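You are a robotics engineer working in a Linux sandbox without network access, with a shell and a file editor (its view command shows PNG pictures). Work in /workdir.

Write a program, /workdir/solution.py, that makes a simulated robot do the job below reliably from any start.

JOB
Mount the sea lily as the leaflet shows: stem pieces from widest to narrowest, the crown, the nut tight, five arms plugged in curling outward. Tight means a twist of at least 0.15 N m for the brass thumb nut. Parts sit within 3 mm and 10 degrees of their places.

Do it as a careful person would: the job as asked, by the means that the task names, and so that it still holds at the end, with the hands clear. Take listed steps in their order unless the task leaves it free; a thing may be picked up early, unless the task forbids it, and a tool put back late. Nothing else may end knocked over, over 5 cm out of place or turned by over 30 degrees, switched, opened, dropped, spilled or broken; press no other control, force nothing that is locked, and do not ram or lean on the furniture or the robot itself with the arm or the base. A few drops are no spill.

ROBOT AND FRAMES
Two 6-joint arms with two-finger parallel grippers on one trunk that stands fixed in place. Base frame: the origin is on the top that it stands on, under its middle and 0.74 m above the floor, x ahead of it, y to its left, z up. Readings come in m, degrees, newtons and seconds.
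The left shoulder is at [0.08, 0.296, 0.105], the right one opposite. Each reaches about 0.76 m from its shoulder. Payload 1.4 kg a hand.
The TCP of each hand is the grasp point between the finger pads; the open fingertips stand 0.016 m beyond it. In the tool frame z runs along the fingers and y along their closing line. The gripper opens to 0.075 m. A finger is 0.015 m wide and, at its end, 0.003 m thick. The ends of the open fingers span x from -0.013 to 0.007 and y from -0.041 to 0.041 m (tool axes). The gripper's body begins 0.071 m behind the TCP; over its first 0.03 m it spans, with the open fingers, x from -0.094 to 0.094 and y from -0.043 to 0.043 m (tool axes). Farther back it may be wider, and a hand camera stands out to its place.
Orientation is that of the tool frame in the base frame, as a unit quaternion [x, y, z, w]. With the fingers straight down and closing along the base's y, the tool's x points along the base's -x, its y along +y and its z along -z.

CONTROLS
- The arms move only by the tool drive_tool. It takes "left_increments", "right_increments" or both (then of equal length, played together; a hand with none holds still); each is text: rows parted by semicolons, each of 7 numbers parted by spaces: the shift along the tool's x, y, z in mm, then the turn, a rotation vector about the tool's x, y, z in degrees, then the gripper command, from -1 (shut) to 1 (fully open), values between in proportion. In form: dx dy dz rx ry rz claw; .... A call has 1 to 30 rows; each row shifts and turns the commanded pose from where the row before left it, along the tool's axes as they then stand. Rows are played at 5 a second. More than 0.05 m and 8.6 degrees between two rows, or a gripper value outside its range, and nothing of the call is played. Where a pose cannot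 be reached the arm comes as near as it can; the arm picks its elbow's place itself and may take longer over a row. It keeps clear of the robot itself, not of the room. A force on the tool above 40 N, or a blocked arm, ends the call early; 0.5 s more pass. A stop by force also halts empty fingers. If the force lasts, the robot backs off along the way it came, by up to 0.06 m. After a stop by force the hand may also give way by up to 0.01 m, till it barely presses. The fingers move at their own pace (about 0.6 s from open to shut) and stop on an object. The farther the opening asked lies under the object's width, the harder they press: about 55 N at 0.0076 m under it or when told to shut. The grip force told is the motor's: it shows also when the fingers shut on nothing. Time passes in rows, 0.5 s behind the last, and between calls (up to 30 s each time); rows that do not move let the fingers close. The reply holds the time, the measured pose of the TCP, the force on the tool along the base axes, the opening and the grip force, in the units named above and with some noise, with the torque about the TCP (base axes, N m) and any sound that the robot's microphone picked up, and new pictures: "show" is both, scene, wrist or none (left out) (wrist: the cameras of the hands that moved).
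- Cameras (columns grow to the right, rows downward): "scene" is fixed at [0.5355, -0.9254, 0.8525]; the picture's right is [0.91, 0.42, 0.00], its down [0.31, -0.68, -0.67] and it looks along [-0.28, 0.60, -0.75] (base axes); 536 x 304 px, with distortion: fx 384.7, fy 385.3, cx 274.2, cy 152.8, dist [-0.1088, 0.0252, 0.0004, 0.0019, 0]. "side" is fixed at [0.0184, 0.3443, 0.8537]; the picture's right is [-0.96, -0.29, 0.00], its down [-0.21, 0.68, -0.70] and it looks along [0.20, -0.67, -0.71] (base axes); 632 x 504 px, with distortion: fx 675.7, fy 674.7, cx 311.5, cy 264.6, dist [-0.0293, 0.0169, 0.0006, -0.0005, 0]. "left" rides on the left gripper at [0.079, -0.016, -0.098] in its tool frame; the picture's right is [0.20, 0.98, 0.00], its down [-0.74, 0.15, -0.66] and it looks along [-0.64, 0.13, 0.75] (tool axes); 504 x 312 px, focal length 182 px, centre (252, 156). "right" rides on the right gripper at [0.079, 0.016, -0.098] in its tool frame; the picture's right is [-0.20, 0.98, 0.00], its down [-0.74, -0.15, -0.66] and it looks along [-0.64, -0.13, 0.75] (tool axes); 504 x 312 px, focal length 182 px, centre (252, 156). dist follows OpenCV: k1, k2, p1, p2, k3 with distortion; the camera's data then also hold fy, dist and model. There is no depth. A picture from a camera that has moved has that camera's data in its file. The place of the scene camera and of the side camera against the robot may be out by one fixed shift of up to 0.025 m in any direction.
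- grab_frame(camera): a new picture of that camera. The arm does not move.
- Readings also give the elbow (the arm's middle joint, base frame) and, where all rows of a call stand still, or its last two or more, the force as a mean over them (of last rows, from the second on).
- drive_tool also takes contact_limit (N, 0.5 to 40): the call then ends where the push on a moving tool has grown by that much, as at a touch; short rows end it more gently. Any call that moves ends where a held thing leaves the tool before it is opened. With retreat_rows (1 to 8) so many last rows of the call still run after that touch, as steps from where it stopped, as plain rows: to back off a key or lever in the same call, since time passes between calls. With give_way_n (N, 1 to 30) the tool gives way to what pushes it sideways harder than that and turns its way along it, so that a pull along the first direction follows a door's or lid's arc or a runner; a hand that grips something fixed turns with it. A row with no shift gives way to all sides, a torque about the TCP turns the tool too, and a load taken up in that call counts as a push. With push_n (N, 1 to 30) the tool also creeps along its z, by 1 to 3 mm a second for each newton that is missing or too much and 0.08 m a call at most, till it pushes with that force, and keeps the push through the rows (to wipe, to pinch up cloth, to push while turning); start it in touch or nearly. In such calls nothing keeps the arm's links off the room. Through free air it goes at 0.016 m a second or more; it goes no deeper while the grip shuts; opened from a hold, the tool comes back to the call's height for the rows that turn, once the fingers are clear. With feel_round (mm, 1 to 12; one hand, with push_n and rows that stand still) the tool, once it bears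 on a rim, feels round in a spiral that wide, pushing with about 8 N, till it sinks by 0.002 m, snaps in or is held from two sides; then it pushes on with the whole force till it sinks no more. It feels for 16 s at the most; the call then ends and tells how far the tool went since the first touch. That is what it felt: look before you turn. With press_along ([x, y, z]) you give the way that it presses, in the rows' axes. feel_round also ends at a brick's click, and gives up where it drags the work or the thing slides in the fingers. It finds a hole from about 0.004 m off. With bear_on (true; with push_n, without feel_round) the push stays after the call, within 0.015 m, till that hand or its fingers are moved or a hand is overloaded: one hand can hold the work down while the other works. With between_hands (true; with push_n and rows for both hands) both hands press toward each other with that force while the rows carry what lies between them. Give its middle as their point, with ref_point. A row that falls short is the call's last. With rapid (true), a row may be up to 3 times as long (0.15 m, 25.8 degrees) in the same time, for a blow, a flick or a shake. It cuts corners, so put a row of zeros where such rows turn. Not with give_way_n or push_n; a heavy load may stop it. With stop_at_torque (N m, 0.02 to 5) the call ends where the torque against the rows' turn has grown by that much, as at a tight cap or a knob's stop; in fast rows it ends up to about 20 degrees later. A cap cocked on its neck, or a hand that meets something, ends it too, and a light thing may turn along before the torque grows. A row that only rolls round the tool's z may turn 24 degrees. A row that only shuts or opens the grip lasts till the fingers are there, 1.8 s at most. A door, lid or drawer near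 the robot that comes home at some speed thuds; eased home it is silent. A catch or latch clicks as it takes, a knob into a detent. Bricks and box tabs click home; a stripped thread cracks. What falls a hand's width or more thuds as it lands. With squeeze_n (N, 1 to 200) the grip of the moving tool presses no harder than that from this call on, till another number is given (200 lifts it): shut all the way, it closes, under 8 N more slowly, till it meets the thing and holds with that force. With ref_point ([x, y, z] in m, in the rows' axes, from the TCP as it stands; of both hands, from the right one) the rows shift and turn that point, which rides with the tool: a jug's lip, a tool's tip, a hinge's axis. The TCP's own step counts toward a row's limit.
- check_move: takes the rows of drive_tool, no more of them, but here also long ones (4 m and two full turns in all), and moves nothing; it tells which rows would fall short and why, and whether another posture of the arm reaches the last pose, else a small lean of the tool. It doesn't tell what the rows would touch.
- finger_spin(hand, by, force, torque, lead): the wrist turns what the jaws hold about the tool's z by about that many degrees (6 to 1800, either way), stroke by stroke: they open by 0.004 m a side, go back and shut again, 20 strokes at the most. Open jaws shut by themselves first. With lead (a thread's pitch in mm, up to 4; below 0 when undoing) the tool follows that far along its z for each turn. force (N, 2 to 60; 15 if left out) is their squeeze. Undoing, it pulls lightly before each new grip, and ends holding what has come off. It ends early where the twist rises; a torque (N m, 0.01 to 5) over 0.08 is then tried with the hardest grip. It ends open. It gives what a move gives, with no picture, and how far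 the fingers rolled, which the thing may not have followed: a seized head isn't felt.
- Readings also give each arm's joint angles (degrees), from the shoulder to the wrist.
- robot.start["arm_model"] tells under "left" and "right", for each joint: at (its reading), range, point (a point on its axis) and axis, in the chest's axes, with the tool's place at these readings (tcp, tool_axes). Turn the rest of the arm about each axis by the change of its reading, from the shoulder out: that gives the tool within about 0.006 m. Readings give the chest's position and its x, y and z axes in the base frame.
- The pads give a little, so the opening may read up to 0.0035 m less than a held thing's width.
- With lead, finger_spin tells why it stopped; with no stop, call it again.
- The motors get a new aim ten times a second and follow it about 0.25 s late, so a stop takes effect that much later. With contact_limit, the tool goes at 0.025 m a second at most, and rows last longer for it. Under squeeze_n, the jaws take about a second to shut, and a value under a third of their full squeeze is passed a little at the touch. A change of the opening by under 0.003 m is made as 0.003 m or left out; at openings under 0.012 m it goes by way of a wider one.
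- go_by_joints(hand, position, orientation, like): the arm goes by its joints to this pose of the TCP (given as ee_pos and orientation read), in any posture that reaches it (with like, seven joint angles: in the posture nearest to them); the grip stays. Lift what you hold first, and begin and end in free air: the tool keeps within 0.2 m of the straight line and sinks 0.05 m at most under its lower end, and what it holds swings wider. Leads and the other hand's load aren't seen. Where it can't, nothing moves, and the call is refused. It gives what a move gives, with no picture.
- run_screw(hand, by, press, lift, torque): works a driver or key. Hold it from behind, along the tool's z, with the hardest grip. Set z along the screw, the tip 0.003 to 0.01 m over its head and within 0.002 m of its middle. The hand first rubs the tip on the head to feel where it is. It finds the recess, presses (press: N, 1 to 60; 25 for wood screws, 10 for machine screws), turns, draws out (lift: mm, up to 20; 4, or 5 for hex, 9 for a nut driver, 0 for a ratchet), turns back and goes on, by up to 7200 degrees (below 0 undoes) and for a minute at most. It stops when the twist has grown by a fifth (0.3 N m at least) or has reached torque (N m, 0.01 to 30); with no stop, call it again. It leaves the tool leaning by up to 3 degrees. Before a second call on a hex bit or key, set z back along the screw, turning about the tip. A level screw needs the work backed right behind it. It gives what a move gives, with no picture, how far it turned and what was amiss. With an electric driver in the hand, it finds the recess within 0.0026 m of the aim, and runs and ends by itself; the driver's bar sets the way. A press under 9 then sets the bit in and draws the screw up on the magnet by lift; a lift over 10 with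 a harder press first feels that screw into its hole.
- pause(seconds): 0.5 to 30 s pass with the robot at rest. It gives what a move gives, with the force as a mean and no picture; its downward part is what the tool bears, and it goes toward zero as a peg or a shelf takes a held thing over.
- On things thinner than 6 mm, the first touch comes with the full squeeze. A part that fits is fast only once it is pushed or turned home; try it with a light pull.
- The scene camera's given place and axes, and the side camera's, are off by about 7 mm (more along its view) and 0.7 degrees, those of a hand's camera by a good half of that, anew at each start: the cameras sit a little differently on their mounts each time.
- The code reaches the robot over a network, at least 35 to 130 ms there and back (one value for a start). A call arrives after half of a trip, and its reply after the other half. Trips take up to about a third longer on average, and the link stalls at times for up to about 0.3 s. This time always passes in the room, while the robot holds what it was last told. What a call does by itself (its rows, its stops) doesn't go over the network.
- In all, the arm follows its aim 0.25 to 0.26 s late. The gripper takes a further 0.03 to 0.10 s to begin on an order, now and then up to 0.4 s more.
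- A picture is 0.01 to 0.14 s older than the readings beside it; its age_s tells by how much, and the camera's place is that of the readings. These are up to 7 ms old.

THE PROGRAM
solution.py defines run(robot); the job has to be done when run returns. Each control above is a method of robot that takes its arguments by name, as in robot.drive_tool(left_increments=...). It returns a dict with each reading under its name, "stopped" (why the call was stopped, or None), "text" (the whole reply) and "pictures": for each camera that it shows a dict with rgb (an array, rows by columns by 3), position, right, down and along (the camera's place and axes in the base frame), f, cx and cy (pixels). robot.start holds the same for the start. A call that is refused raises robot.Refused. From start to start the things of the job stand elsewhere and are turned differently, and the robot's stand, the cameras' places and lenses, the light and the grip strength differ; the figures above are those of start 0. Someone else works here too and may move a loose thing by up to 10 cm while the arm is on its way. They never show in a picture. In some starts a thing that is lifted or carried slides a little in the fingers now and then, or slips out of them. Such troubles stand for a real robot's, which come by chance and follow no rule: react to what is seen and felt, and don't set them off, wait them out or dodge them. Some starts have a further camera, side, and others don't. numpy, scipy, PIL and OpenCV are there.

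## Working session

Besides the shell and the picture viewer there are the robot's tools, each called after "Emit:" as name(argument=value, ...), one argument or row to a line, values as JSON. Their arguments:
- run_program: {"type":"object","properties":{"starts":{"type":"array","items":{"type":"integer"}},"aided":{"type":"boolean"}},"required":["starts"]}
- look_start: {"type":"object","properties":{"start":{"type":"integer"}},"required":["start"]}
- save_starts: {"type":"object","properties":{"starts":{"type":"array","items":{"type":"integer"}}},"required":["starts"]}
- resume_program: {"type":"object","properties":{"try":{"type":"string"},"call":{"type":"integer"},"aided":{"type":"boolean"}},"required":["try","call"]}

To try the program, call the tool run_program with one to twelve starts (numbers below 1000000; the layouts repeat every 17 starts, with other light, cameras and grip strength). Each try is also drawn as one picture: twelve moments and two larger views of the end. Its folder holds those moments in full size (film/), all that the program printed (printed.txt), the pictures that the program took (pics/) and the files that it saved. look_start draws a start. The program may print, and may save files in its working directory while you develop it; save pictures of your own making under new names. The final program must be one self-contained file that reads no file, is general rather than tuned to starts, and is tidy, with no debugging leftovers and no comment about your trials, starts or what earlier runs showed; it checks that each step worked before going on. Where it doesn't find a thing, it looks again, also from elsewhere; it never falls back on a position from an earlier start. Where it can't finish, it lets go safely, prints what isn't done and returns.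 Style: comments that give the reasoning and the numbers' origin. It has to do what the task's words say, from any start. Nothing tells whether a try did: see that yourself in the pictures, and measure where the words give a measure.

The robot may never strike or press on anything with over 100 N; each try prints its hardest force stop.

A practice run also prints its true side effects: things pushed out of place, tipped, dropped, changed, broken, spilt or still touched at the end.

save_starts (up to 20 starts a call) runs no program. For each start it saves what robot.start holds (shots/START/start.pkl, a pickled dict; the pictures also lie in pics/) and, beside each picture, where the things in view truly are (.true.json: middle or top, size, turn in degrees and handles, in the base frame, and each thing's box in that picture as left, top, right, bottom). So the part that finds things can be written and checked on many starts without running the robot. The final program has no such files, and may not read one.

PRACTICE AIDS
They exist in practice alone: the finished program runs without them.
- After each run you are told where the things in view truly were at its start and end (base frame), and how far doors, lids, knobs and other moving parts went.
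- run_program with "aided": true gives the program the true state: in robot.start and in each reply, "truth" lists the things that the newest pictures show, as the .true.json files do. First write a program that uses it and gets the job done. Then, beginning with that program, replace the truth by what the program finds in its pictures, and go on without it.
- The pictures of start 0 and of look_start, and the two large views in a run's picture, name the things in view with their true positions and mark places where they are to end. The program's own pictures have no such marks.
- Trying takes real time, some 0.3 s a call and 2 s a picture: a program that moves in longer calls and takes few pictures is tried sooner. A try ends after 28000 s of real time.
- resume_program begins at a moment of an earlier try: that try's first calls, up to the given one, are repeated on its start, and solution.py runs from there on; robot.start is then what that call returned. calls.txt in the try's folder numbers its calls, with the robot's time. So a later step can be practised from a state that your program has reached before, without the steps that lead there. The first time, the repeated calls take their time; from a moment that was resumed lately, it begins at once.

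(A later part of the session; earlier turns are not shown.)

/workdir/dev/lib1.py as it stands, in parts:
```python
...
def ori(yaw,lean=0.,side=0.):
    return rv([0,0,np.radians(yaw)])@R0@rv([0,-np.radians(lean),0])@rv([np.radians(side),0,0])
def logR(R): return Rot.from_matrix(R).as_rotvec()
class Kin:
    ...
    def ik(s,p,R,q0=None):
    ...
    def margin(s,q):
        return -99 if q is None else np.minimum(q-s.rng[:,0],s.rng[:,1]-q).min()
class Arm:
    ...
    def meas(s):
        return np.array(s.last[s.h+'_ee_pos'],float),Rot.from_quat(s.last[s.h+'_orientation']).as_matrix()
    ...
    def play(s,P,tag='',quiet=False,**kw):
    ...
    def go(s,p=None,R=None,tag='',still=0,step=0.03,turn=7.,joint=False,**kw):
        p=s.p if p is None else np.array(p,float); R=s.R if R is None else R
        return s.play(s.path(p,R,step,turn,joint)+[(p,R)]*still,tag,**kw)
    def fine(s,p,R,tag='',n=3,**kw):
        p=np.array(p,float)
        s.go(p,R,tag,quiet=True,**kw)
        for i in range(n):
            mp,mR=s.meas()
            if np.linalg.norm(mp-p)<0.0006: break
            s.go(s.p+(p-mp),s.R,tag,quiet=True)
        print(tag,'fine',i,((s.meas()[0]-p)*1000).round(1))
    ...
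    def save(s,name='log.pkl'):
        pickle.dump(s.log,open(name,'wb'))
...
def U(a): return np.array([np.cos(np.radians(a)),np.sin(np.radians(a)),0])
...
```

View /workdir/pics/v.png

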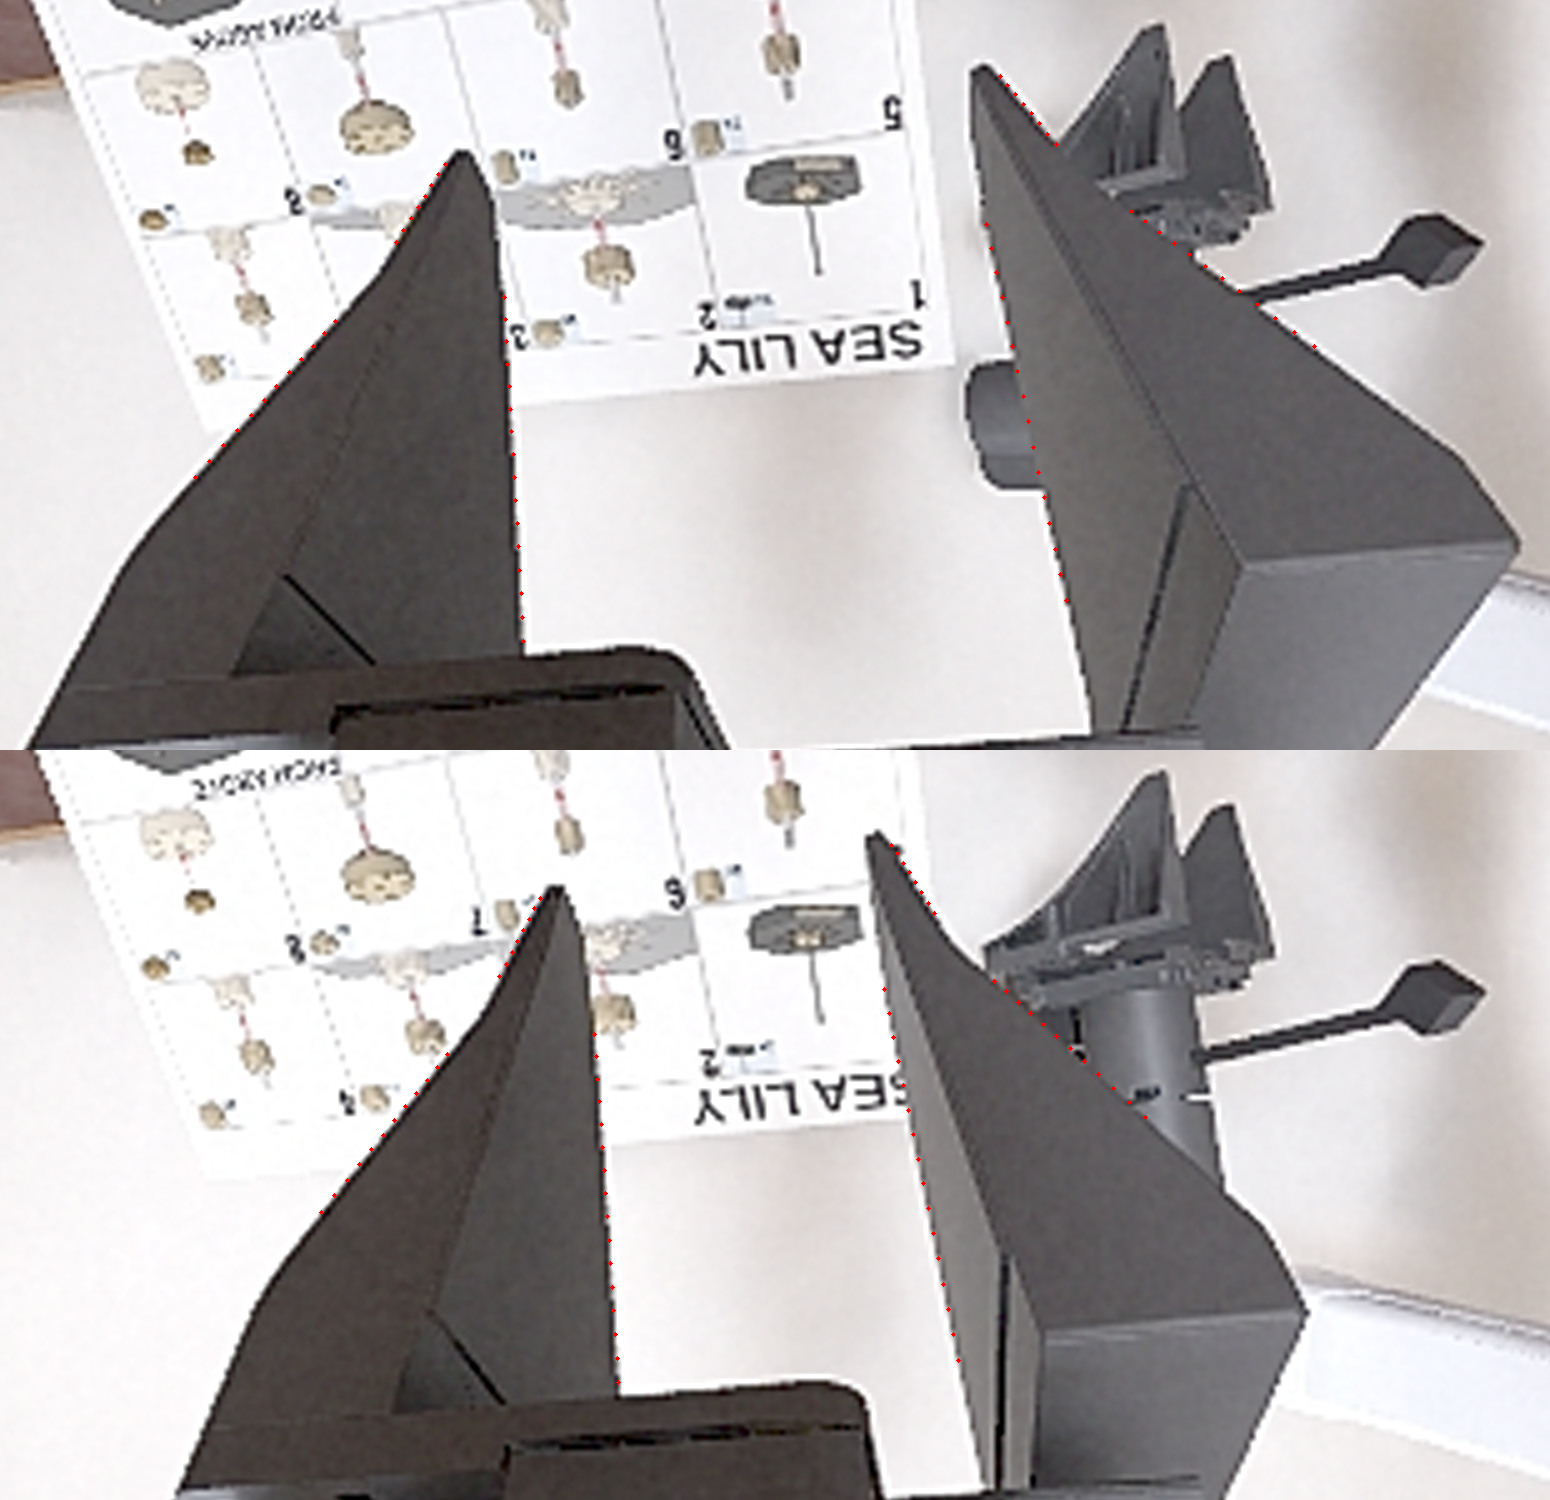

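```bash
cd /workdir/dev; cat > e4.py <<'E'
def run(robot):
    a=Arm(robot)
    rng=np.random.default_rng(0)
    try:
        p,R=a.meas()
        a.go(p+Z*0.03,ori(-30,5),tag='up',quiet=True)
        a.go([0.24,-0.3,0.2],ori(0,15),joint=True,quiet=True)
        def chk(P):
            rows=[];p0,R0_=a.p,a.R
            for p,R in P:
                rows.append([*(R0_.T@(p-p0)*1000),*np.degrees(logR(R0_.T@R)),1]);p0,R0_=p,R
            return robot.check_move(right_increments=';'.join(' '.join('%.3f'%v for v in x) for x in rows))
        res=[]
        first=True
        for az in (0,45,-45):
          for r in (0.08,0.1,0.12,0.15,0.18):
            line=''
            for lean in (0,10,20):
                for dy in (-110,-90,-70,-45,0,45,70,90,110):
                    p=np.array([0.06,-0.3,0.018])+U(az)*r;R=ori(az+dy,lean)
                    q=a.K.ik(p,R)
                    if a.K.margin(q)<0: line+='x';continue
                    if az and (lean!=10): line+=' ';continue
                    c=chk([(p+Z*0.1,R),(p,R)])
                    if first: print(c);first=False
                    t=c['text'];line+='B' if 'body' in t or 'itself' in t else ('.' if 'short' not in t or 'no row' in t.lower() else '?')
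                    res.append((az,r,lean,dy,q,t))
                line+=' | '
            print(az,r,line)
        pickle.dump(res,open('chk.pkl','wb'))
        print(set(x[-1][:150] for x in res[::12]))
        # small corrections
        for k in range(8):
            p=np.array([0.33,-0.38,0.2])+rng.normal(size=3)*0.01;R=ori(-15+rng.normal()*10,20)
            a.go(p,R,quiet=True);o=[]
            for i in range(5):
                e=a.meas()[0]-p;o.append((e*1000).round(1).tolist());a.go(a.p-e*(1 if k<4 else 0.7),quiet=True)
            print(o)
        for k in range(6):
            p=np.array([0.33,-0.38,0.2])+rng.normal(size=3)*0.01;R=ori(-15+rng.normal()*10,20)
            a.go(p,R,quiet=True);e0=a.meas()[0]-p
            P=[(p+0.005*(1-i/10)*(-1)**i*np.array([1,1,1.]),R) for i in range(11)]
            a.play(P,quiet=True);print('dither',(e0*1000).round(1),((a.meas()[0]-p)*1000).round(1))
        for k in range(4):
            p=np.array([0.33,-0.38,0.22]);R=ori(-15,20)
            a.fine(p,R,n=5);o=[]
            for i in range(6):
                a.go(a.p-Z*0.004,quiet=True,step=0.002);o.append(((a.meas()[0]-p)*1000).round(1).tolist())
            print('down',o)
    finally:
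        a.save()
E
cat lib1.py e4.py > ../solution.py
```

```text
(no output)
```

Emit:
run_program(
  starts=[3],
  aided=true,
)

```text
start 3: the program ran to its end; ended at 117 s after 319 calls; force stops 0; side effects: none; picture: runs/006_start3/film.png
truly, at the start (base frame, m): sea lily base middle [0.368, -0.284, 0.088], turned -60.0 degrees; widest stem piece middle [0.199, -0.253, 0.01], turned -48.0 degrees; wide stem piece middle [0.266, -0.081, 0.01], turned -29.0 degrees; middling stem piece middle [0.118, -0.127, 0.01], turned -41.0 degrees; narrow stem piece middle [0.211, -0.32, 0.01], turned -9.0 degrees; narrowest stem piece middle [0.244, -0.147, 0.01], turned -44.0 degrees; sea lily crown middle [0.34, -0.496, 0.015], turned -49.0 degrees; feathery arm middle [0.508, -0.415, 0.056], turned 54.0 degrees; feathery arm middle [0.535, -0.435, 0.056], turned 54.0 degrees; feathery arm middle [0.563, -0.456, 0.056], turned 54.0 degrees; feathery arm middle [0.59, -0.476, 0.056], turned 54.0 degrees; feathery arm middle [0.617, -0.496, 0.056], turned 54.0 degrees; brass thumb nut middle [0.261, -0.358, 0.006], turned -150.0 degrees; sea lily leaflet middle [0.511, -0.045, 0.133], turned -40.0 degrees; arm holder middle [0.552, -0.47, 0.011], turned -36.0 degrees
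truly, at the end (base frame, m): sea lily base middle [0.368, -0.284, 0.088], turned -60.0 degrees; widest stem piece middle [0.199, -0.253, 0.01], turned -48.0 degrees; wide stem piece middle [0.266, -0.081, 0.01], turned -29.0 degrees; middling stem piece middle [0.118, -0.127, 0.01], turned -41.0 degrees; narrow stem piece middle [0.211, -0.32, 0.01], turned -9.0 degrees; narrowest stem piece middle [0.244, -0.147, 0.01], turned -44.0 degrees; sea lily crown middle [0.34, -0.496, 0.015], turned -49.0 degrees; feathery arm middle [0.508, -0.415, 0.056], turned 54.0 degrees; feathery arm middle [0.535, -0.435, 0.056], turned 54.0 degrees; feathery arm middle [0.563, -0.456, 0.056], turned 54.0 degrees; feathery arm middle [0.59, -0.476, 0.056], turned 54.0 degrees; feathery arm middle [0.617, -0.496, 0.056], turned 54.0 degrees; brass thumb nut middle [0.261, -0.358, 0.006], turned -150.0 degrees; arm holder middle [0.552, -0.47, 0.011], turned -36.0 degrees; sea lily leaflet middle [0.511, -0.045, 0.133], turned -40.0 degrees
 1, 2 (row 1: the arm would meet the robot's body; short by 0.014 m and 5.0 degrees; no clear posture reaches the last", "right hand would fall short: row 1, 2 (row 1: the arm would meet the robot's body; short by 0.007 m and 4.0 degrees; no clear posture reaches the last", 'every row is in reach', "right hand would fall short: row 2 (row 2: the arm would meet the robot's body; short by 0.05 m and 0.0 degrees; another posture of the arm reaches th", "right hand would fall short: row 2 (row 2: the arm would meet the robot's body; short by 0.079 m and 0.0 degrees; no clear posture reaches the last po", 'right hand would fall short: row 1, 2 (row 1: joint 4 at its end (1 is at the shoulder); short by 0.034 m and 23.0 degrees; no clear posture reaches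 t', "right hand would fall short: row 1, 2 (row 1: the arm would meet the robot's body; short by 0.034 m and 6.0 degrees; no clear posture reaches the last"}
[[-2.6, 1.5, -0.2], [-0.1, 0.3, 0.3], [1.1, -0.7, -0.0], [0.8, -1.2, -0.0], [0.8, -0.8, 0.1]]
[[-0.4, -0.4, -0.6], [-0.7, -0.9, -0.4], [0.7, -0.1, 1.5], [0.5, 0.1, 1.3], [-0.7, 0.3, -1.4]]
[[-0.2, 2.6, -0.8], [-0.7, -0.8, 0.0], [0.6, -1.2, 0.7], [0.6, -0.4, 0.7], [-0.2, -0.3, -0.9]]
[[-0.2, -0.0, 0.9], [0.1, 0.1, 0.5], [-0.1, 0.1, -1.2], [-0.2, 0.1, -1.2], [0.5, 0.2, 1.1]]
[[-0.7, -1.8, -0.1], [0.3, 0.1, 0.7], [0.3, -0.0, 0.7], [0.0, -0.2, 0.8], [-0.6, 1.0, -1.2]]
[[0.7, -0.7, -0.5], [-0.3, 0.4, 0.7], [-0.2, 0.4, 0.6], [-0.2, 0.4, 0.6], [-0.2, 0.3, -0.3]]
[[-1.5, 1.9, -0.1], [0.7, 0.2, 0.7], [0.7, 0.2, 0.8], [0.7, 0.2, 0.6], [0.1, -0.5, 0.3]]
[[1.1, -0.1, 0.5], [-0.1, 0.1, -0.0], [-0.1, -0.0, -0.1], [-0.1, -0.0, -0.1], [-0.1, -0.0, -0.1]]
dither [-1.5 -1.2  1.5] [-0.4  0.3  1. ]
dither [0.5 0.2 1.4] [ 0.5 -0.2 -0.1]
dither [ 1.2 -0.5  0.3] [-0.6 -0.5  0.2]
dither [0.5 0.5 0.8] [ 0.4 -0.3  0.6]
dither [-1.4  0.3  1.8] [0.9 0.1 0.7]
dither [ 0.1 -0.6  0.8] [ 0.4 -0.4  0.9]
 fine 4 [0.6 0.8 0.8]
down [[-0.2, 0.3, -3.6], [-0.4, 0.8, -9.0], [-0.8, 1.3, -13.2], [-0.4, 0.0, -16.4], [-0.8, 0.8, -21.6], [-0.5, 0.1, -25.6]]
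 fine 1 [-0.2 -0.1 -0.3]
down [[0.2, -0.2, -3.8], [0.1, -0.9, -9.3], [-0.5, -0.6, -13.8], [-0.2, -0.9, -17.8], [0.1, -1.1, -22.1], [-0.2, -1.2, -25.6]]
 fine 2 [-0.2 -0.5 -0.1]
down [[0.2, 0.4, -6.9], [0.6, 0.1, -12.0], [-0.1, -0.1, -15.3], [-0.1, -0.5, -19.6], [0.0, -0.4, -22.7], [-0.1, 0.3, -27.5]]
 fine 2 [-0.1 -0.1  0.2]
down [[-0.7, 0.3, -4.6], [-0.5, -0.3, -9.3], [-0.9, 0.9, -13.6], [-0.5, 0.9, -18.2], [-1.2, 0.6, -21.1], [-0.7, 0.4, -25.9]]
```

```bash
cd /workdir/runs; cat $(ls -d 0*| tail -1)/printed.txt | cut -c1-900 | head -22
```

```text
{'stopped': None, 'text': "right hand would fall short: row 1, 2 (row 1: the arm would meet the robot's body; short by 0.032 m and 27.0 degrees; no clear posture reaches the last pose from here)", 'right hand would fall short': "row 1, 2 (row 1: the arm would meet the robot's body; short by 0.032 m and 27.0 degrees; no clear posture reaches the last pose from here)", 'truth': [{'name': 'sea lily base', 'centre': [0.368, -0.284, 0.088], 'size': [0.176, 0.13, 0.176], 'yaw': -60.0, 'tilt': 0, 'foot_top_z': [0.0, 0.176]}, {'name': 'widest stem piece', 'centre': [0.199, -0.253, 0.01], 'size': [0.036, 0.034, 0.02], 'yaw': -48.0, 'tilt': 0, 'foot_top_z': [0.0, 0.02]}, {'name': 'wide stem piece', 'centre': [0.266, -0.081, 0.01], 'size': [0.031, 0.03, 0.02], 'yaw': -29.0, 'tilt': 0, 'foot_top_z': [0.0, 0.02]}, {'name': 'middling stem piece', 'centre': [0.118, -0.127, 0.01], 'size': [0.027, 0.025,
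0 0.08 BBBBBBBBB | ?BBBBBBB? | x?BBBBB?x | 
0 0.1 BBBBBBBBB | ?BBBBBBB? | x?BBBBB?x | 
0 0.12 BBB.BBBBB | BBB.BBBBB | xBBBBBBBx | 
0 0.15 ....B.... | ....B.... | ?...B...? | 
0 0.18 ......... | ....B.... | ....B.... | 
45 0.08           | ?BBBBBBB? | x       x | 
45 0.1           | BBBBBBBB? | x       x | 
45 0.12           | BBB.BBBBB | x       x | 
45 0.15           | ....B.... |           | 
45 0.18           | ....B.... |           | 
-45 0.08           | ?BBBBBBBB | x       x | 
-45 0.1           | ?BBBBBBBB | x       x | 
-45 0.12           | BBBBBBBBB | x       x | 
-45 0.15           | ....B.... |           | 
-45 0.18           | ....B.... |           | 
{"right hand would fall short: row 1, 2 (row 1: the arm would meet the robot's body; short by 0.032 m and 27.0 degrees; no clear posture reaches the las", "right hand would fall short: row 1, 2 (row 1: the arm would meet the robot's body; short by 0.02 m and 15.0 degrees; no clear posture reaches the last", "right hand would fall short: row 1, 2 (row 1: the arm would meet the robot's body; short by 0.016 m and 1.0 degrees; no clear posture reaches the last", "right hand would fall short: row 1, 2 (row 1: the arm would meet the robot's body; short by 0.009 m and 5.0 degrees; no clear posture reaches the last", "right hand would fall short: row 2 (row 2: the arm would meet the robot's body; short by 0.069 m and 0.0 degrees; no clear posture reaches the last po", "right hand would fall short: row 1, 2 (row 1: the arm would meet the robot's body; short by 0.014 m and 5.0 degrees; no clear po
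[[-2.6, 1.5, -0.2], [-0.1, 0.3, 0.3], [1.1, -0.7, -0.0], [0.8, -1.2, -0.0], [0.8, -0.8, 0.1]]
[[-0.4, -0.4, -0.6], [-0.7, -0.9, -0.4], [0.7, -0.1, 1.5], [0.5, 0.1, 1.3], [-0.7, 0.3, -1.4]]
[[-0.2, 2.6, -0.8], [-0.7, -0.8, 0.0], [0.6, -1.2, 0.7], [0.6, -0.4, 0.7], [-0.2, -0.3, -0.9]]
[[-0.2, -0.0, 0.9], [0.1, 0.1, 0.5], [-0.1, 0.1, -1.2], [-0.2, 0.1, -1.2], [0.5, 0.2, 1.1]]
[[-0.7, -1.8, -0.1], [0.3, 0.1, 0.7], [0.3, -0.0, 0.7], [0.0, -0.2, 0.8], [-0.6, 1.0, -1.2]]
```

```bash
cd /workdir/dev; ls -la; cat lib1.py
```

```text
total 154240
drwxr-xr-x 2 agent agent     4096 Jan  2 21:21 .
drwxr-xr-x 7 agent agent     4096 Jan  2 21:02 ..
-rw-r--r-- 1 agent agent 18637463 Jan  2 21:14 T0.pkl
-rw-r--r-- 1 agent agent 18618927 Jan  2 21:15 T3.pkl
-rw-r--r-- 1 agent agent 18635400 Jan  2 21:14 T5.pkl
-rw-r--r-- 1 agent agent 18293212 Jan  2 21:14 T9.pkl
-rw-r--r-- 1 agent agent 18060079 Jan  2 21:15 V0.pkl
-rw-r--r-- 1 agent agent 18061529 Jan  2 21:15 V3.pkl
-rw-r--r-- 1 agent agent 11393769 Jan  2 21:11 V4.pkl
-rw-r--r-- 1 agent agent 18062179 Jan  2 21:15 V5.pkl
-rw-r--r-- 1 agent agent 18060071 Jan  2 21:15 V9.pkl
-rw-r--r-- 1 agent agent     7841 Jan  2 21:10 ba.py
-rw-r--r-- 1 agent agent     1655 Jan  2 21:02 e1.py
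-rw-r--r-- 1 agent agent     1744 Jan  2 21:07 e2.py
-rw-r--r-- 1 agent agent     1620 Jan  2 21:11 e3.py
-rw-r--r-- 1 agent agent     2410 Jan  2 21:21 e4.py
-rw-r--r-- 1 agent agent     2405 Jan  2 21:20 edge.py
-rw-r--r-- 1 agent agent     1475 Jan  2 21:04 kin.py
-rw-r--r-- 1 agent agent     2230 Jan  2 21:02 lib0.py
-rw-r--r-- 1 agent agent     5134 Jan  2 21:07 lib1.py
-rw-r--r-- 1 agent agent     1048 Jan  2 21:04 mont.py
-rw-r--r-- 1 agent agent      847 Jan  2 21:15 o1
-rw-r--r-- 1 agent agent     5316 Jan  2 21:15 o2
-rw-r--r-- 1 agent agent      281 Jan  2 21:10 t1.py
-rw-r--r-- 1 agent agent      534 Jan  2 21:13 t2.py
-rw-r--r-- 1 agent agent      766 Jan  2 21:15 t3.py
-rw-r--r-- 1 agent agent     2003 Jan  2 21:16 t4.py
-rw-r--r-- 1 agent agent      732 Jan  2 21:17 t5.py
-rw-r--r-- 1 agent agent     3357 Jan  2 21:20 t6.py
-rw-r--r-- 1 agent agent     1869 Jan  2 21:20 t7.py
import numpy as np, pickle, cv2, time
from scipy.spatial.transform import Rotation as Rot
IDX=[0,1,3,4,5,6]
R0=np.diag([-1.,1,-1])
def rv(v): return cv2.Rodrigues(np.asarray(v,float))[0]
def ori(yaw,lean=0.,side=0.):
    return rv([0,0,np.radians(yaw)])@R0@rv([0,-np.radians(lean),0])@rv([np.radians(side),0,0])
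def logR(R): return Rot.from_matrix(R).as_rotvec()
class Kin:
    def __init__(s,start,hand='right'):
        m=start['arm_model'][hand]; c=np.array(start['chest position'])
        s.at=np.array(m['at'])[IDX]; s.rng=np.array(m['range'])[IDX]
        s.pt=np.array(m['point'])[IDX]+c; s.ax=np.array(m['axis'])[IDX]; s.ax/=np.linalg.norm(s.ax,axis=1)[:,None]
        s.p0=np.array(m['tcp'])+c; s.R0=Rot.from_matrix(np.array(m['tool_axes']).T).as_matrix()
        s.sg=s.ax[0,2]
    def fk(s,q,jac=False):
        R=np.eye(3);t=np.zeros(3);A=[];P=[]
        for k in range(6):
            A.append(R@s.ax[k]);P.append(R@s.pt[k]+t)
            Rk=rv(s.ax[k]*np.radians(q[k]-s.at[k]))
            t=t+R@(s.pt[k]-Rk@s.pt[k]);R=R@Rk
        p=R@s.p0+t;Rt=R@s.R0
        if jac:
            A=np.array(A);P=np.array(P)
            return p,Rt,np.vstack([np.cross(A,p-P).T,A.T]),P
        return p,Rt
    def ik(s,p,R,q0=None):
        q=np.array(q0 if q0 is not None else [s.sg*np.degrees(np.arctan2(p[1]-s.pt[0,1],p[0]-s.pt[0,0])),15,85,60,90,0],float)
        for i in range(60):
            pp,RR,J,_=s.fk(q,True)
            e=np.r_[p-pp,logR(R@RR.T)]
            if np.abs(e).max()<1e-6: return q
            d=np.degrees(J.T@np.linalg.solve(J@J.T+1e-5*np.eye(6),e))
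            q+=d*min(1,25/np.abs(d).max())
        return None
    def margin(s,q):
        return -99 if q is None else np.minimum(q-s.rng[:,0],s.rng[:,1]-q).min()
class Arm:
    def __init__(s,robot,hand='right',start=None):
        s.r=robot; s.h=hand; s.last=robot.start; s.log=[]; s.claw=1. if s.last[hand+'_width']>0.07 else -1.
        s.K=Kin(start or robot.start,hand)
        s.p,s.R=s.meas()
        s.rec('start',robot.start)
    def meas(s):
        return np.array(s.last[s.h+'_ee_pos'],float),Rot.from_quat(s.last[s.h+'_orientation']).as_matrix()
    def rec(s,tag,r):
        s.log.append(dict(tag=tag,reply=dict(r),state={k:v for k,v in s.last.items() if k not in('pictures','truth')},cp=s.p.copy(),cR=s.R.copy()))
    def path(s,p,R,step,turn,joint):
        qa=s.K.ik(s.p,s.R); qb=s.K.ik(p,R)
        if s.K.margin(qb)<0: raise ValueError('unreachable %s %s'%(p,qb))
        w=logR(s.R.T@R)
        n=max(1,int(np.ceil(max(np.linalg.norm(p-s.p)/step,np.degrees(np.linalg.norm(w))/turn))))
        P=[(s.p+(p-s.p)*t,s.R@rv(w*t)) for t in np.arange(1,n+1)/n]
        if not joint and all(s.K.margin(s.K.ik(*x))>=min(0,s.K.margin(qa)) for x in P): return P
        while True:
            P=[s.K.fk(qa+(qb-qa)*t) for t in np.arange(n+1)/n]
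            if all(np.linalg.norm(a[0]-b[0])<=step*1.2 and np.degrees(np.linalg.norm(logR(a[1].T@b[1])))<=8.2 for a,b in zip(P,P[1:])): return P[1:-1]+[(p,R)]
            n+=1
    def play(s,P,tag='',quiet=False,**kw):
        for i in range(0,len(P),30):
            rows=[]
            for p,R in P[i:i+30]:
                rows.append([*(s.R.T@(p-s.p)*1000),*np.degrees(logR(s.R.T@R)),s.claw]); s.p,s.R=np.array(p,float),R
            k=dict(kw)
            if i+30<len(P): k.pop('show',None)
            r=s.r.drive_tool(**{s.h+'_increments':';'.join(' '.join('%.4f'%v for v in x) for x in rows)},**k); s.last=r
            s.rec(tag,r)
            if not quiet: s.say(tag)
            if r['stopped'] or 'out of reach' in r['text']:
                s.p,s.R=s.meas(); break
        return r
    def say(s,tag):
        r=s.last; mp,mR=s.meas()
        extra=[l for l in r['text'].split('\n') if not l.startswith(('left_','right_','time','chest','right joints allow','left joints allow'))]
        print(tag,'t=%.1f'%r['time'],'at',mp.round(4),'err',((mp-s.p)*1000).round(1),np.degrees(logR(mR@s.R.T)).round(1),'F',r[s.h+'_ft_force'],'w',r[s.h+'_width'],r[s.h+'_grasp_force'],*extra)
    def go(s,p=None,R=None,tag='',still=0,step=0.03,turn=7.,joint=False,**kw):
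        p=s.p if p is None else np.array(p,float); R=s.R if R is None else R
        return s.play(s.path(p,R,step,turn,joint)+[(p,R)]*still,tag,**kw)
    def fine(s,p,R,tag='',n=3,**kw):
        p=np.array(p,float)
        s.go(p,R,tag,quiet=True,**kw)
        for i in range(n):
            mp,mR=s.meas()
            if np.linalg.norm(mp-p)<0.0006: break
            s.go(s.p+(p-mp),s.R,tag,quiet=True)
        print(tag,'fine',i,((s.meas()[0]-p)*1000).round(1))
    def grip(s,w,tag='grip',**kw):
        s.claw=float(np.clip(w/0.075*2-1,-1,1)); return s.play([(s.p,s.R)]*2,tag,**kw)
    def pic(s,tag='',cam=None):
        r=s.r.grab_frame(camera=cam or s.h); s.rec(tag,r); return r
    def save(s,name='log.pkl'):
        pickle.dump(s.log,open(name,'wb'))
def truth(r,name):
    return [t for t in r['truth'] if t['name']==name]
def tr(r,name):
    return [(t['centre'],t['yaw'],t['tilt']) for t in r['truth'] if name in t['name']]
def U(a): return np.array([np.cos(np.radians(a)),np.sin(np.radians(a)),0])
Z=np.array([0,0,1.])
```

```bash
cd /workdir/dev; cat ba.py; cat t4.py; cat e3.py
```

```text
import pickle,numpy as np,cv2,sys
from scipy.optimize import least_squares
from scipy.sparse import lil_matrix
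from lib1 import *
def views(run,cam='right'):
    L=pickle.load(open(run+'/log.pkl','rb')); V=[]
    for i,l in enumerate(L):
        p=l['reply'].get('pictures',{}).get(cam)
        if p is None: continue
        st=l['state']
        R=Rot.from_matrix(np.array([p['right'],p['down'],p['along']]).T).as_matrix()
        V.append(dict(i=i,tag=l['tag'],rgb=p['rgb'],c=np.array(p['position']),R=R,f=p['f'],cx=p['cx'],cy=p['cy'],q=np.array(st[cam+'_joint angles'])[IDX],
          tp=np.array(st[cam+'_ee_pos']),tR=Rot.from_quat(st[cam+'_orientation']).as_matrix(),w=st[cam+'_width'],truth=l['reply'].get('truth'),F=st[cam+'_ft_force']))
    return V,L
def proj(v,X,c=None,R=None):
    c=v['c'] if c is None else c; R=v['R'] if R is None else R
    Y=(np.atleast_2d(X)-c)@R
    return Y[:,:2]/Y[:,2:]*v['f']+[v['cx']-.5,v['cy']-.5]
def ray(v,uv,R=None):
    R=v['R'] if R is None else R
    uv=np.atleast_2d(uv); d=np.c_[(uv-[v['cx']-.5,v['cy']-.5])/v['f'],np.ones(len(uv))]@R.T
    return d/np.linalg.norm(d,axis=1)[:,None]
def gripmask():
    m=np.full((312,504),255,np.uint8)
    P=np.array([(610,400),(660,700),(770,760),(960,750),(890,350),(940,350),(1260,650),(1170,860),(1100,936),(430,936),(330,790),(400,640)])/3
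    cv2.fillPoly(m,[P.astype(np.int32)],0)
    return cv2.erode(m,np.ones((13,13),np.uint8))
def tracks(V,up=2,ratio=0.75):
    sift=cv2.SIFT_create(contrastThreshold=0.02); F=[]
    for v in V:
        m=gripmask()
        if v['w']<0.07: m[110:,190:330]=0
        g=cv2.resize(cv2.cvtColor(v['rgb'],cv2.COLOR_RGB2GRAY),None,fx=up,fy=up,interpolation=cv2.INTER_CUBIC)
        k,d=sift.detectAndCompute(g,cv2.resize(m,None,fx=up,fy=up,interpolation=cv2.INTER_NEAREST))
        F.append(((np.array([x.pt for x in k])-0.25+.5)/up-.5,np.sqrt(d/d.sum(1,keepdims=True))))
    par={}
    def find(a):
        while par.setdefault(a,a)!=a: a=par[a]
        return a
    bf=cv2.BFMatcher()
    for i in range(len(V)):
        for j in range(i):
            if V[i]['R'][:,2]@V[j]['R'][:,2]<0.3: continue
            M=[m for m,n in bf.knnMatch(F[i][1],F[j][1],k=2) if m.distance<ratio*n.distance]
            if len(M)<15: continue
            a=F[i][0][[m.queryIdx for m in M]];b=F[j][0][[m.trainIdx for m in M]]
            K=np.array([[V[i]['f'],0,V[i]['cx']-.5],[0,V[i]['f'],V[i]['cy']-.5],[0,0,1]])
            E,inl=cv2.findEssentialMat(a,b,K,cv2.RANSAC,0.999,0.7)
            if inl is None or inl.sum()<15: continue
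            for m,o in zip(M,inl[:,0]):
                if o: par[find((i,m.queryIdx))]=find((j,m.trainIdx))
    T={}
    for a in list(par): T.setdefault(find(a),[]).append(a)
    out=[]
    for t in T.values():
        if len({i for i,_ in t})==len(t) and len(t)>=3: out.append([(i,F[i][0][k]) for i,k in t])
    return out
def tri(V,t,key=('c','R')):
    A=np.zeros((3,3));b=np.zeros(3)
    for i,uv in t:
        d=ray(V[i],uv,V[i][key[1]])[0];P=np.eye(3)-np.outer(d,d);A+=P;b+=P@V[i][key[0]]
    return np.linalg.solve(A+1e-9*np.eye(3),b)
def bundle(V,T,ctrl=(),iters=25,sp=0.01,sr=0.06,verbose=True):
    """ctrl: list of (X,sigma,[(view,uv)])"""
    n=len(V)
    for v in V: v.setdefault('C',v['c'].copy()); v.setdefault('Rt',v['R'].copy())
    pts=[]
    for t in T:
        X=tri(V,t,('C','Rt'))
        if min(((X-V[i]['C'])@V[i]['Rt'])[2] for i,_ in t)<0.03 or np.linalg.norm(X)>8:
            X=V[t[0][0]]['C']+ray(V[t[0][0]],t[0][1],V[t[0][0]]['Rt'])[0]*1.5
        pts.append([X,t,X.copy(),2.0])
    for X,s,t in ctrl: pts.append([np.array(X,float),t,np.array(X,float),s])
    oi=np.array([i for p in pts for i,_ in p[1]]);oj=np.array([j for j,p in enumerate(pts) for _ in p[1]]);uv=np.array([u for p in pts for _,u in p[1]])
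    X=np.array([p[0] for p in pts]);X0=np.array([p[2] for p in pts]);sx=np.array([p[3] for p in pts]); isc=sx[oj]<1
    f=V[0]['f'];c0=np.array([V[0]['cx']-.5,V[0]['cy']-.5]);m=len(X)
    for it in range(iters):
        C=np.array([v['C'] for v in V]);R=np.array([v['Rt'] for v in V])
        D=X[oj]-C[oi];Y=np.einsum('nk,nkl->nl',D,R[oi]);z=np.maximum(Y[:,2],0.02)
        e=uv-(Y[:,:2]/z[:,None]*f+c0);en=np.linalg.norm(e,axis=1)
        sc=max(0.4,8*0.7**it); w=1/(1+(en/sc)**2)**(1 if it<iters-6 else 2)/0.3**2; w[isc]=1/(1+(en[isc]/max(1,sc*3))**2)/0.15**2
        JP=np.zeros((len(e),2,3));JP[:,0,0]=JP[:,1,1]=f/z;JP[:,:,2]=-Y[:,:2]*f/z[:,None]**2
        JX=np.einsum('nab,ncb->nac',JP,R[oi]);Jw=np.cross(JX,D[:,None,:]);JC=np.concatenate([-JX,Jw],2)
        Hpp=np.zeros((m,3,3));gp=np.zeros((m,3));Hcc=np.zeros((n,6,6));gc=np.zeros((n,6));W=np.zeros((m,n,6,3))
        np.add.at(Hpp,oj,np.einsum('n,nab,nac->nbc',w,JX,JX));np.add.at(gp,oj,np.einsum('n,nab,na->nb',w,JX,e))
        np.add.at(Hcc,oi,np.einsum('n,nab,nac->nbc',w,JC,JC));np.add.at(gc,oi,np.einsum('n,nab,na->nb',w,JC,e))
        np.add.at(W,(oj,oi),np.einsum('n,nab,nac->nbc',w,JC,JX));W=W.reshape(m,6*n,3)
        Hpp+=np.eye(3)/sx[:,None,None]**2;gp+=(X0-X)/sx[:,None]**2
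        Hpp+=np.eye(3)*(25/np.linalg.norm(X-C.mean(0),axis=1)**2)[:,None,None]
        H=np.zeros((6*n,6*n))
        for i,v in enumerate(V):
            pr=np.r_[[1/sp**2]*3,[1/sr**2]*3];H[6*i:6*i+6,6*i:6*i+6]=Hcc[i]+np.diag(pr);gc[i]+=pr*np.r_[v['c']-v['C'],logR(v['R']@v['Rt'].T)]
        Hi=np.linalg.inv(Hpp);WH=W@Hi
        S=H-WH.transpose(1,0,2).reshape(6*n,-1)@W.transpose(0,2,1).reshape(-1,6*n);g=gc.ravel()-np.einsum('mab,mb->a',WH,gp)
        d=np.linalg.solve(S,g);X+=np.einsum('mab,mb->ma',Hi,gp-np.einsum('mab,a->mb',W,d))
        for i,v in enumerate(V): v['C']=v['C']+d[6*i:6*i+3];v['Rt']=rv(d[6*i+3:6*i+6])@v['Rt']
    sd=np.sqrt(np.diag(np.linalg.inv(S))).reshape(n,6)
    for i,v in enumerate(V): v['sd']=sd[i]; v['n']=int(((oi==i)&(en<1)).sum())
    if verbose: print('obs',len(en),'inl',(en<1).sum(),'median',np.median(en),'ctrl',np.median(en[isc]) if isc.any() else None)
    return X,pts
def holes(v,X0,rad,win=14):
    """dark round hole near the projection of X0"""
    g=cv2.cvtColor(v['rgb'],cv2.COLOR_RGB2GRAY).astype(float)
    Y=(X0-v['C'])@v['Rt']
    if Y[2]<0.05 or Y[2]>0.3: return None
    u=proj(v,X0,v['C'],v['Rt'])[0]; r=rad*v['f']/Y[2]
    if not(12<u[0]<492 and 12<u[1]<300) or gripmask()[int(u[1]),int(u[0])]==0: return None
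    dog=cv2.GaussianBlur(g,(0,0),r*1.3)-cv2.GaussianBlur(g,(0,0),r*0.5)
    x0,y0=max(0,int(u[0])-win),max(0,int(u[1])-win); s=dog[y0:int(u[1])+win+1,x0:int(u[0])+win+1]
    yy,xx=np.unravel_index(s.argmax(),s.shape); p=np.array([xx+x0,yy+y0],float)
    if s.max()<15: return None
    Yy,Xx=np.mgrid[:312,:504]
    for _ in range(3):
        d=np.hypot(Xx-p[0],Yy-p[1]); hi=np.median(g[(d>r*1.2+1)&(d<r*1.2+2.5)]); lo=g[d<r].min()
        w=np.clip((hi*0.8-g)/(hi*0.8-lo*1.0-hi*.25),0,1)*(d<r*1.3+1)
        if w.sum()<1: return None
        p=np.array([(w*Xx).sum(),(w*Yy).sum()])/w.sum()
    return p
def report(V):
    for v in V:
        dR=v['Rt']@v['R'].T; tcp=v['C']+dR@(v['tp']-v['c'])
        print('%2d %-6s'%(v['i'],v['tag']),np.array2string(v['q'],precision=0,suppress_small=True,formatter={'float':lambda x:'%4.0f'%x}),'dtcp',np.array2string((tcp-v['tp'])*1000,formatter={'float':lambda x:'%5.1f'%x}),'dR',np.array2string(np.degrees(logR(dR)),formatter={'float':lambda x:'%5.1f'%x}),'tool',np.array2string(np.degrees(v['tR'].T@logR(dR)),formatter={'float':lambda x:'%5.1f'%x}),v['n'],'sd %.1f %.2f'%(v['sd'][:3].max()*1000,np.degrees(v['sd'][3:].max())))
def control(V,win):
    ctrl=[]
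    for t in V[3]['truth']:
        if 'stem' in t['name'] or 'crown' in t['name'] or 'nut' in t['name']:
            X=np.array([*t['centre'][:2],t['foot_top_z'][1]])
            o=[(i,holes(v,X,0.0035,win)) for i,v in enumerate(V)]; o=[x for x in o if x[1] is not None]
            if len(o)>1: ctrl.append((X,0.0003,o))
    return ctrl
from ba import *
import sys
np.set_printoptions(precision=2,suppress=True,linewidth=200)
def feats(K,v,prev):
    q=K.ik(v['tp'],v['tR'],v['q']); p,R,J,P=K.fk(q,True)
    A=J[3:].T
    # camera twist per joint
    Jc=np.vstack([np.cross(A,v['c']-P).T,A.T])
    M=np.zeros((6,6));M[:3,:3]=v['tR'];M[3:,3:]=v['tR']
    # rough gravity torque
    com=[(P[1]+P[2])/2,(P[2]+P[3])/2,(P[3]+P[4])/2,P[5],P[5]+R[:,2]*0.02];ms=[1.4,1.0,0.45,0.4,0.6]
    tau=np.array([sum(m*np.cross(c-P[j],[0,0,-9.81])@A[j] for k,(c,m) in enumerate(zip(com,ms)) if k+1>=j) for j in range(6)])
    dq=np.sign(v['q']-prev)
    B=np.eye(6);B[:3,3:]=-np.array([[0,-1*(v['c']-P[0])[2],(v['c']-P[0])[1]],[(v['c']-P[0])[2],0,-(v['c']-P[0])[0]],[-(v['c']-P[0])[1],(v['c']-P[0])[0],0]])
    return dict(off=Jc,mount=M,grav=(Jc*tau)[:,1:5],sg=(Jc*np.tanh(tau/0.1))[:,4:5],back=Jc*dq,gain=Jc*np.radians(q-[0,0,90,70,90,0]),base=B,
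       link=np.vstack([np.c_[(P[2]-P[1]),(P[3]-P[2]),P[4]-P[3]],np.zeros((3,3))]))
for s in (0,3,5,9):
    V,st=pickle.load(open(f'V{s}.pkl','rb'));K=Kin(st)
    F=[feats(K,v,V[max(i-1,0)]['q']) for i,v in enumerate(V)]
    ok=[i for i,v in enumerate(V) if v['sd'][:3].max()<0.0011 and v['n']>25 and i>0]
    W=np.r_[[1000]*3,[np.degrees(1)*5]*3]
    y=np.concatenate([W*np.r_[V[i]['C']-V[i]['c'],logR(V[i]['Rt']@V[i]['R'].T)] for i in ok])
    print('start',s,len(ok))
    for m in (['off','mount','grav','base','back'],):
        A=np.vstack([W[:,None]*np.hstack([F[i][k] for k in m]) for i in ok])
        pr=np.concatenate([{'mount':[1/0.004]*3+[1/0.007]*3}.get(k,[1/0.05]*F[0][k].shape[1]) for k in m])*0.3
        x=np.linalg.lstsq(np.vstack([A,np.diag(pr)]),np.r_[y,pr*0],rcond=None)[0];r=(y-A@x).reshape(-1,6)
        o=0;t=''
        for k in m:
            n=F[0][k].shape[1];xx=x[o:o+n];o+=n
            xx=np.r_[xx[:3]*1000,np.degrees(xx[3:])] if k in('mount','base') else np.degrees(xx)
            if len(m)>=5: t+=f' {k} {xx}'
        print('  ',len(m),'rms',r[:,:3].std(0),r[:,3:].std(0)/5,t)
def run(robot):
    a=Arm(robot)
    def look(r,az,z,dyaw,lean,side=0,tag='c'):
        p=np.array([0.06,-0.3,z])+U(az)*r
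        try: a.go(p,ori(az+dyaw,lean,side),tag=tag,show='wrist',still=2,joint=True,quiet=True)
        except ValueError as e: print(tag,r,az,z,dyaw,lean,e)
        if a.last['stopped'] or 'out of reach' in a.last['text']: a.say(str((r,az,z,dyaw,lean)))
    try:
        p,R=a.meas()
        a.go(p+Z*0.03,ori(-30,5),tag='up')
        look(0.25,-65,0.2,40,15)
        look(0.2,-55,0.2,55,25)
        look(0.2,-45,0.2,20,15)
        look(0.2,-35,0.22,0,20)
        look(0.16,-20,0.2,0,15)
        look(0.16,0,0.2,0,15)
        look(0.16,20,0.2,0,15)
        look(0.16,45,0.2,0,15)
        look(0.2,55,0.21,-45,25)
        look(0.25,45,0.22,-60,35)
        look(0.25,25,0.22,-30,20)
        look(0.25,10,0.22,0,15)
        look(0.25,0,0.26,0,30)
        look(0.25,-10,0.22,30,20)
        look(0.3,-20,0.22,50,30)
        look(0.3,-30,0.21,20,20)
        look(0.38,-30,0.22,20,25)
        look(0.42,-30,0.21,35,35)
        look(0.45,-20,0.22,0,35)
        look(0.4,-10,0.22,0,25)
        look(0.33,0,0.22,-30,25)
        look(0.3,-45,0.2,0,15)
        look(0.25,-50,0.12,60,0)
        look(0.25,-50,0.09,85,0)
        look(0.25,-50,0.09,40,-8)
        look(0.25,-50,0.09,20,10)
        look(0.18,-45,0.09,40,0)
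        look(0.15,-10,0.09,10,0)
        look(0.15,30,0.09,0,0)
        look(0.16,55,0.09,-30,0)
        look(0.2,60,0.09,-70,0)
        look(0.2,55,0.15,-30,10)
        look(0.2,45,0.25,0,35)
        for w in (0.06,0.045,0.03,0.015,0): a.grip(w,show='wrist')
    finally:
        a.save()
```

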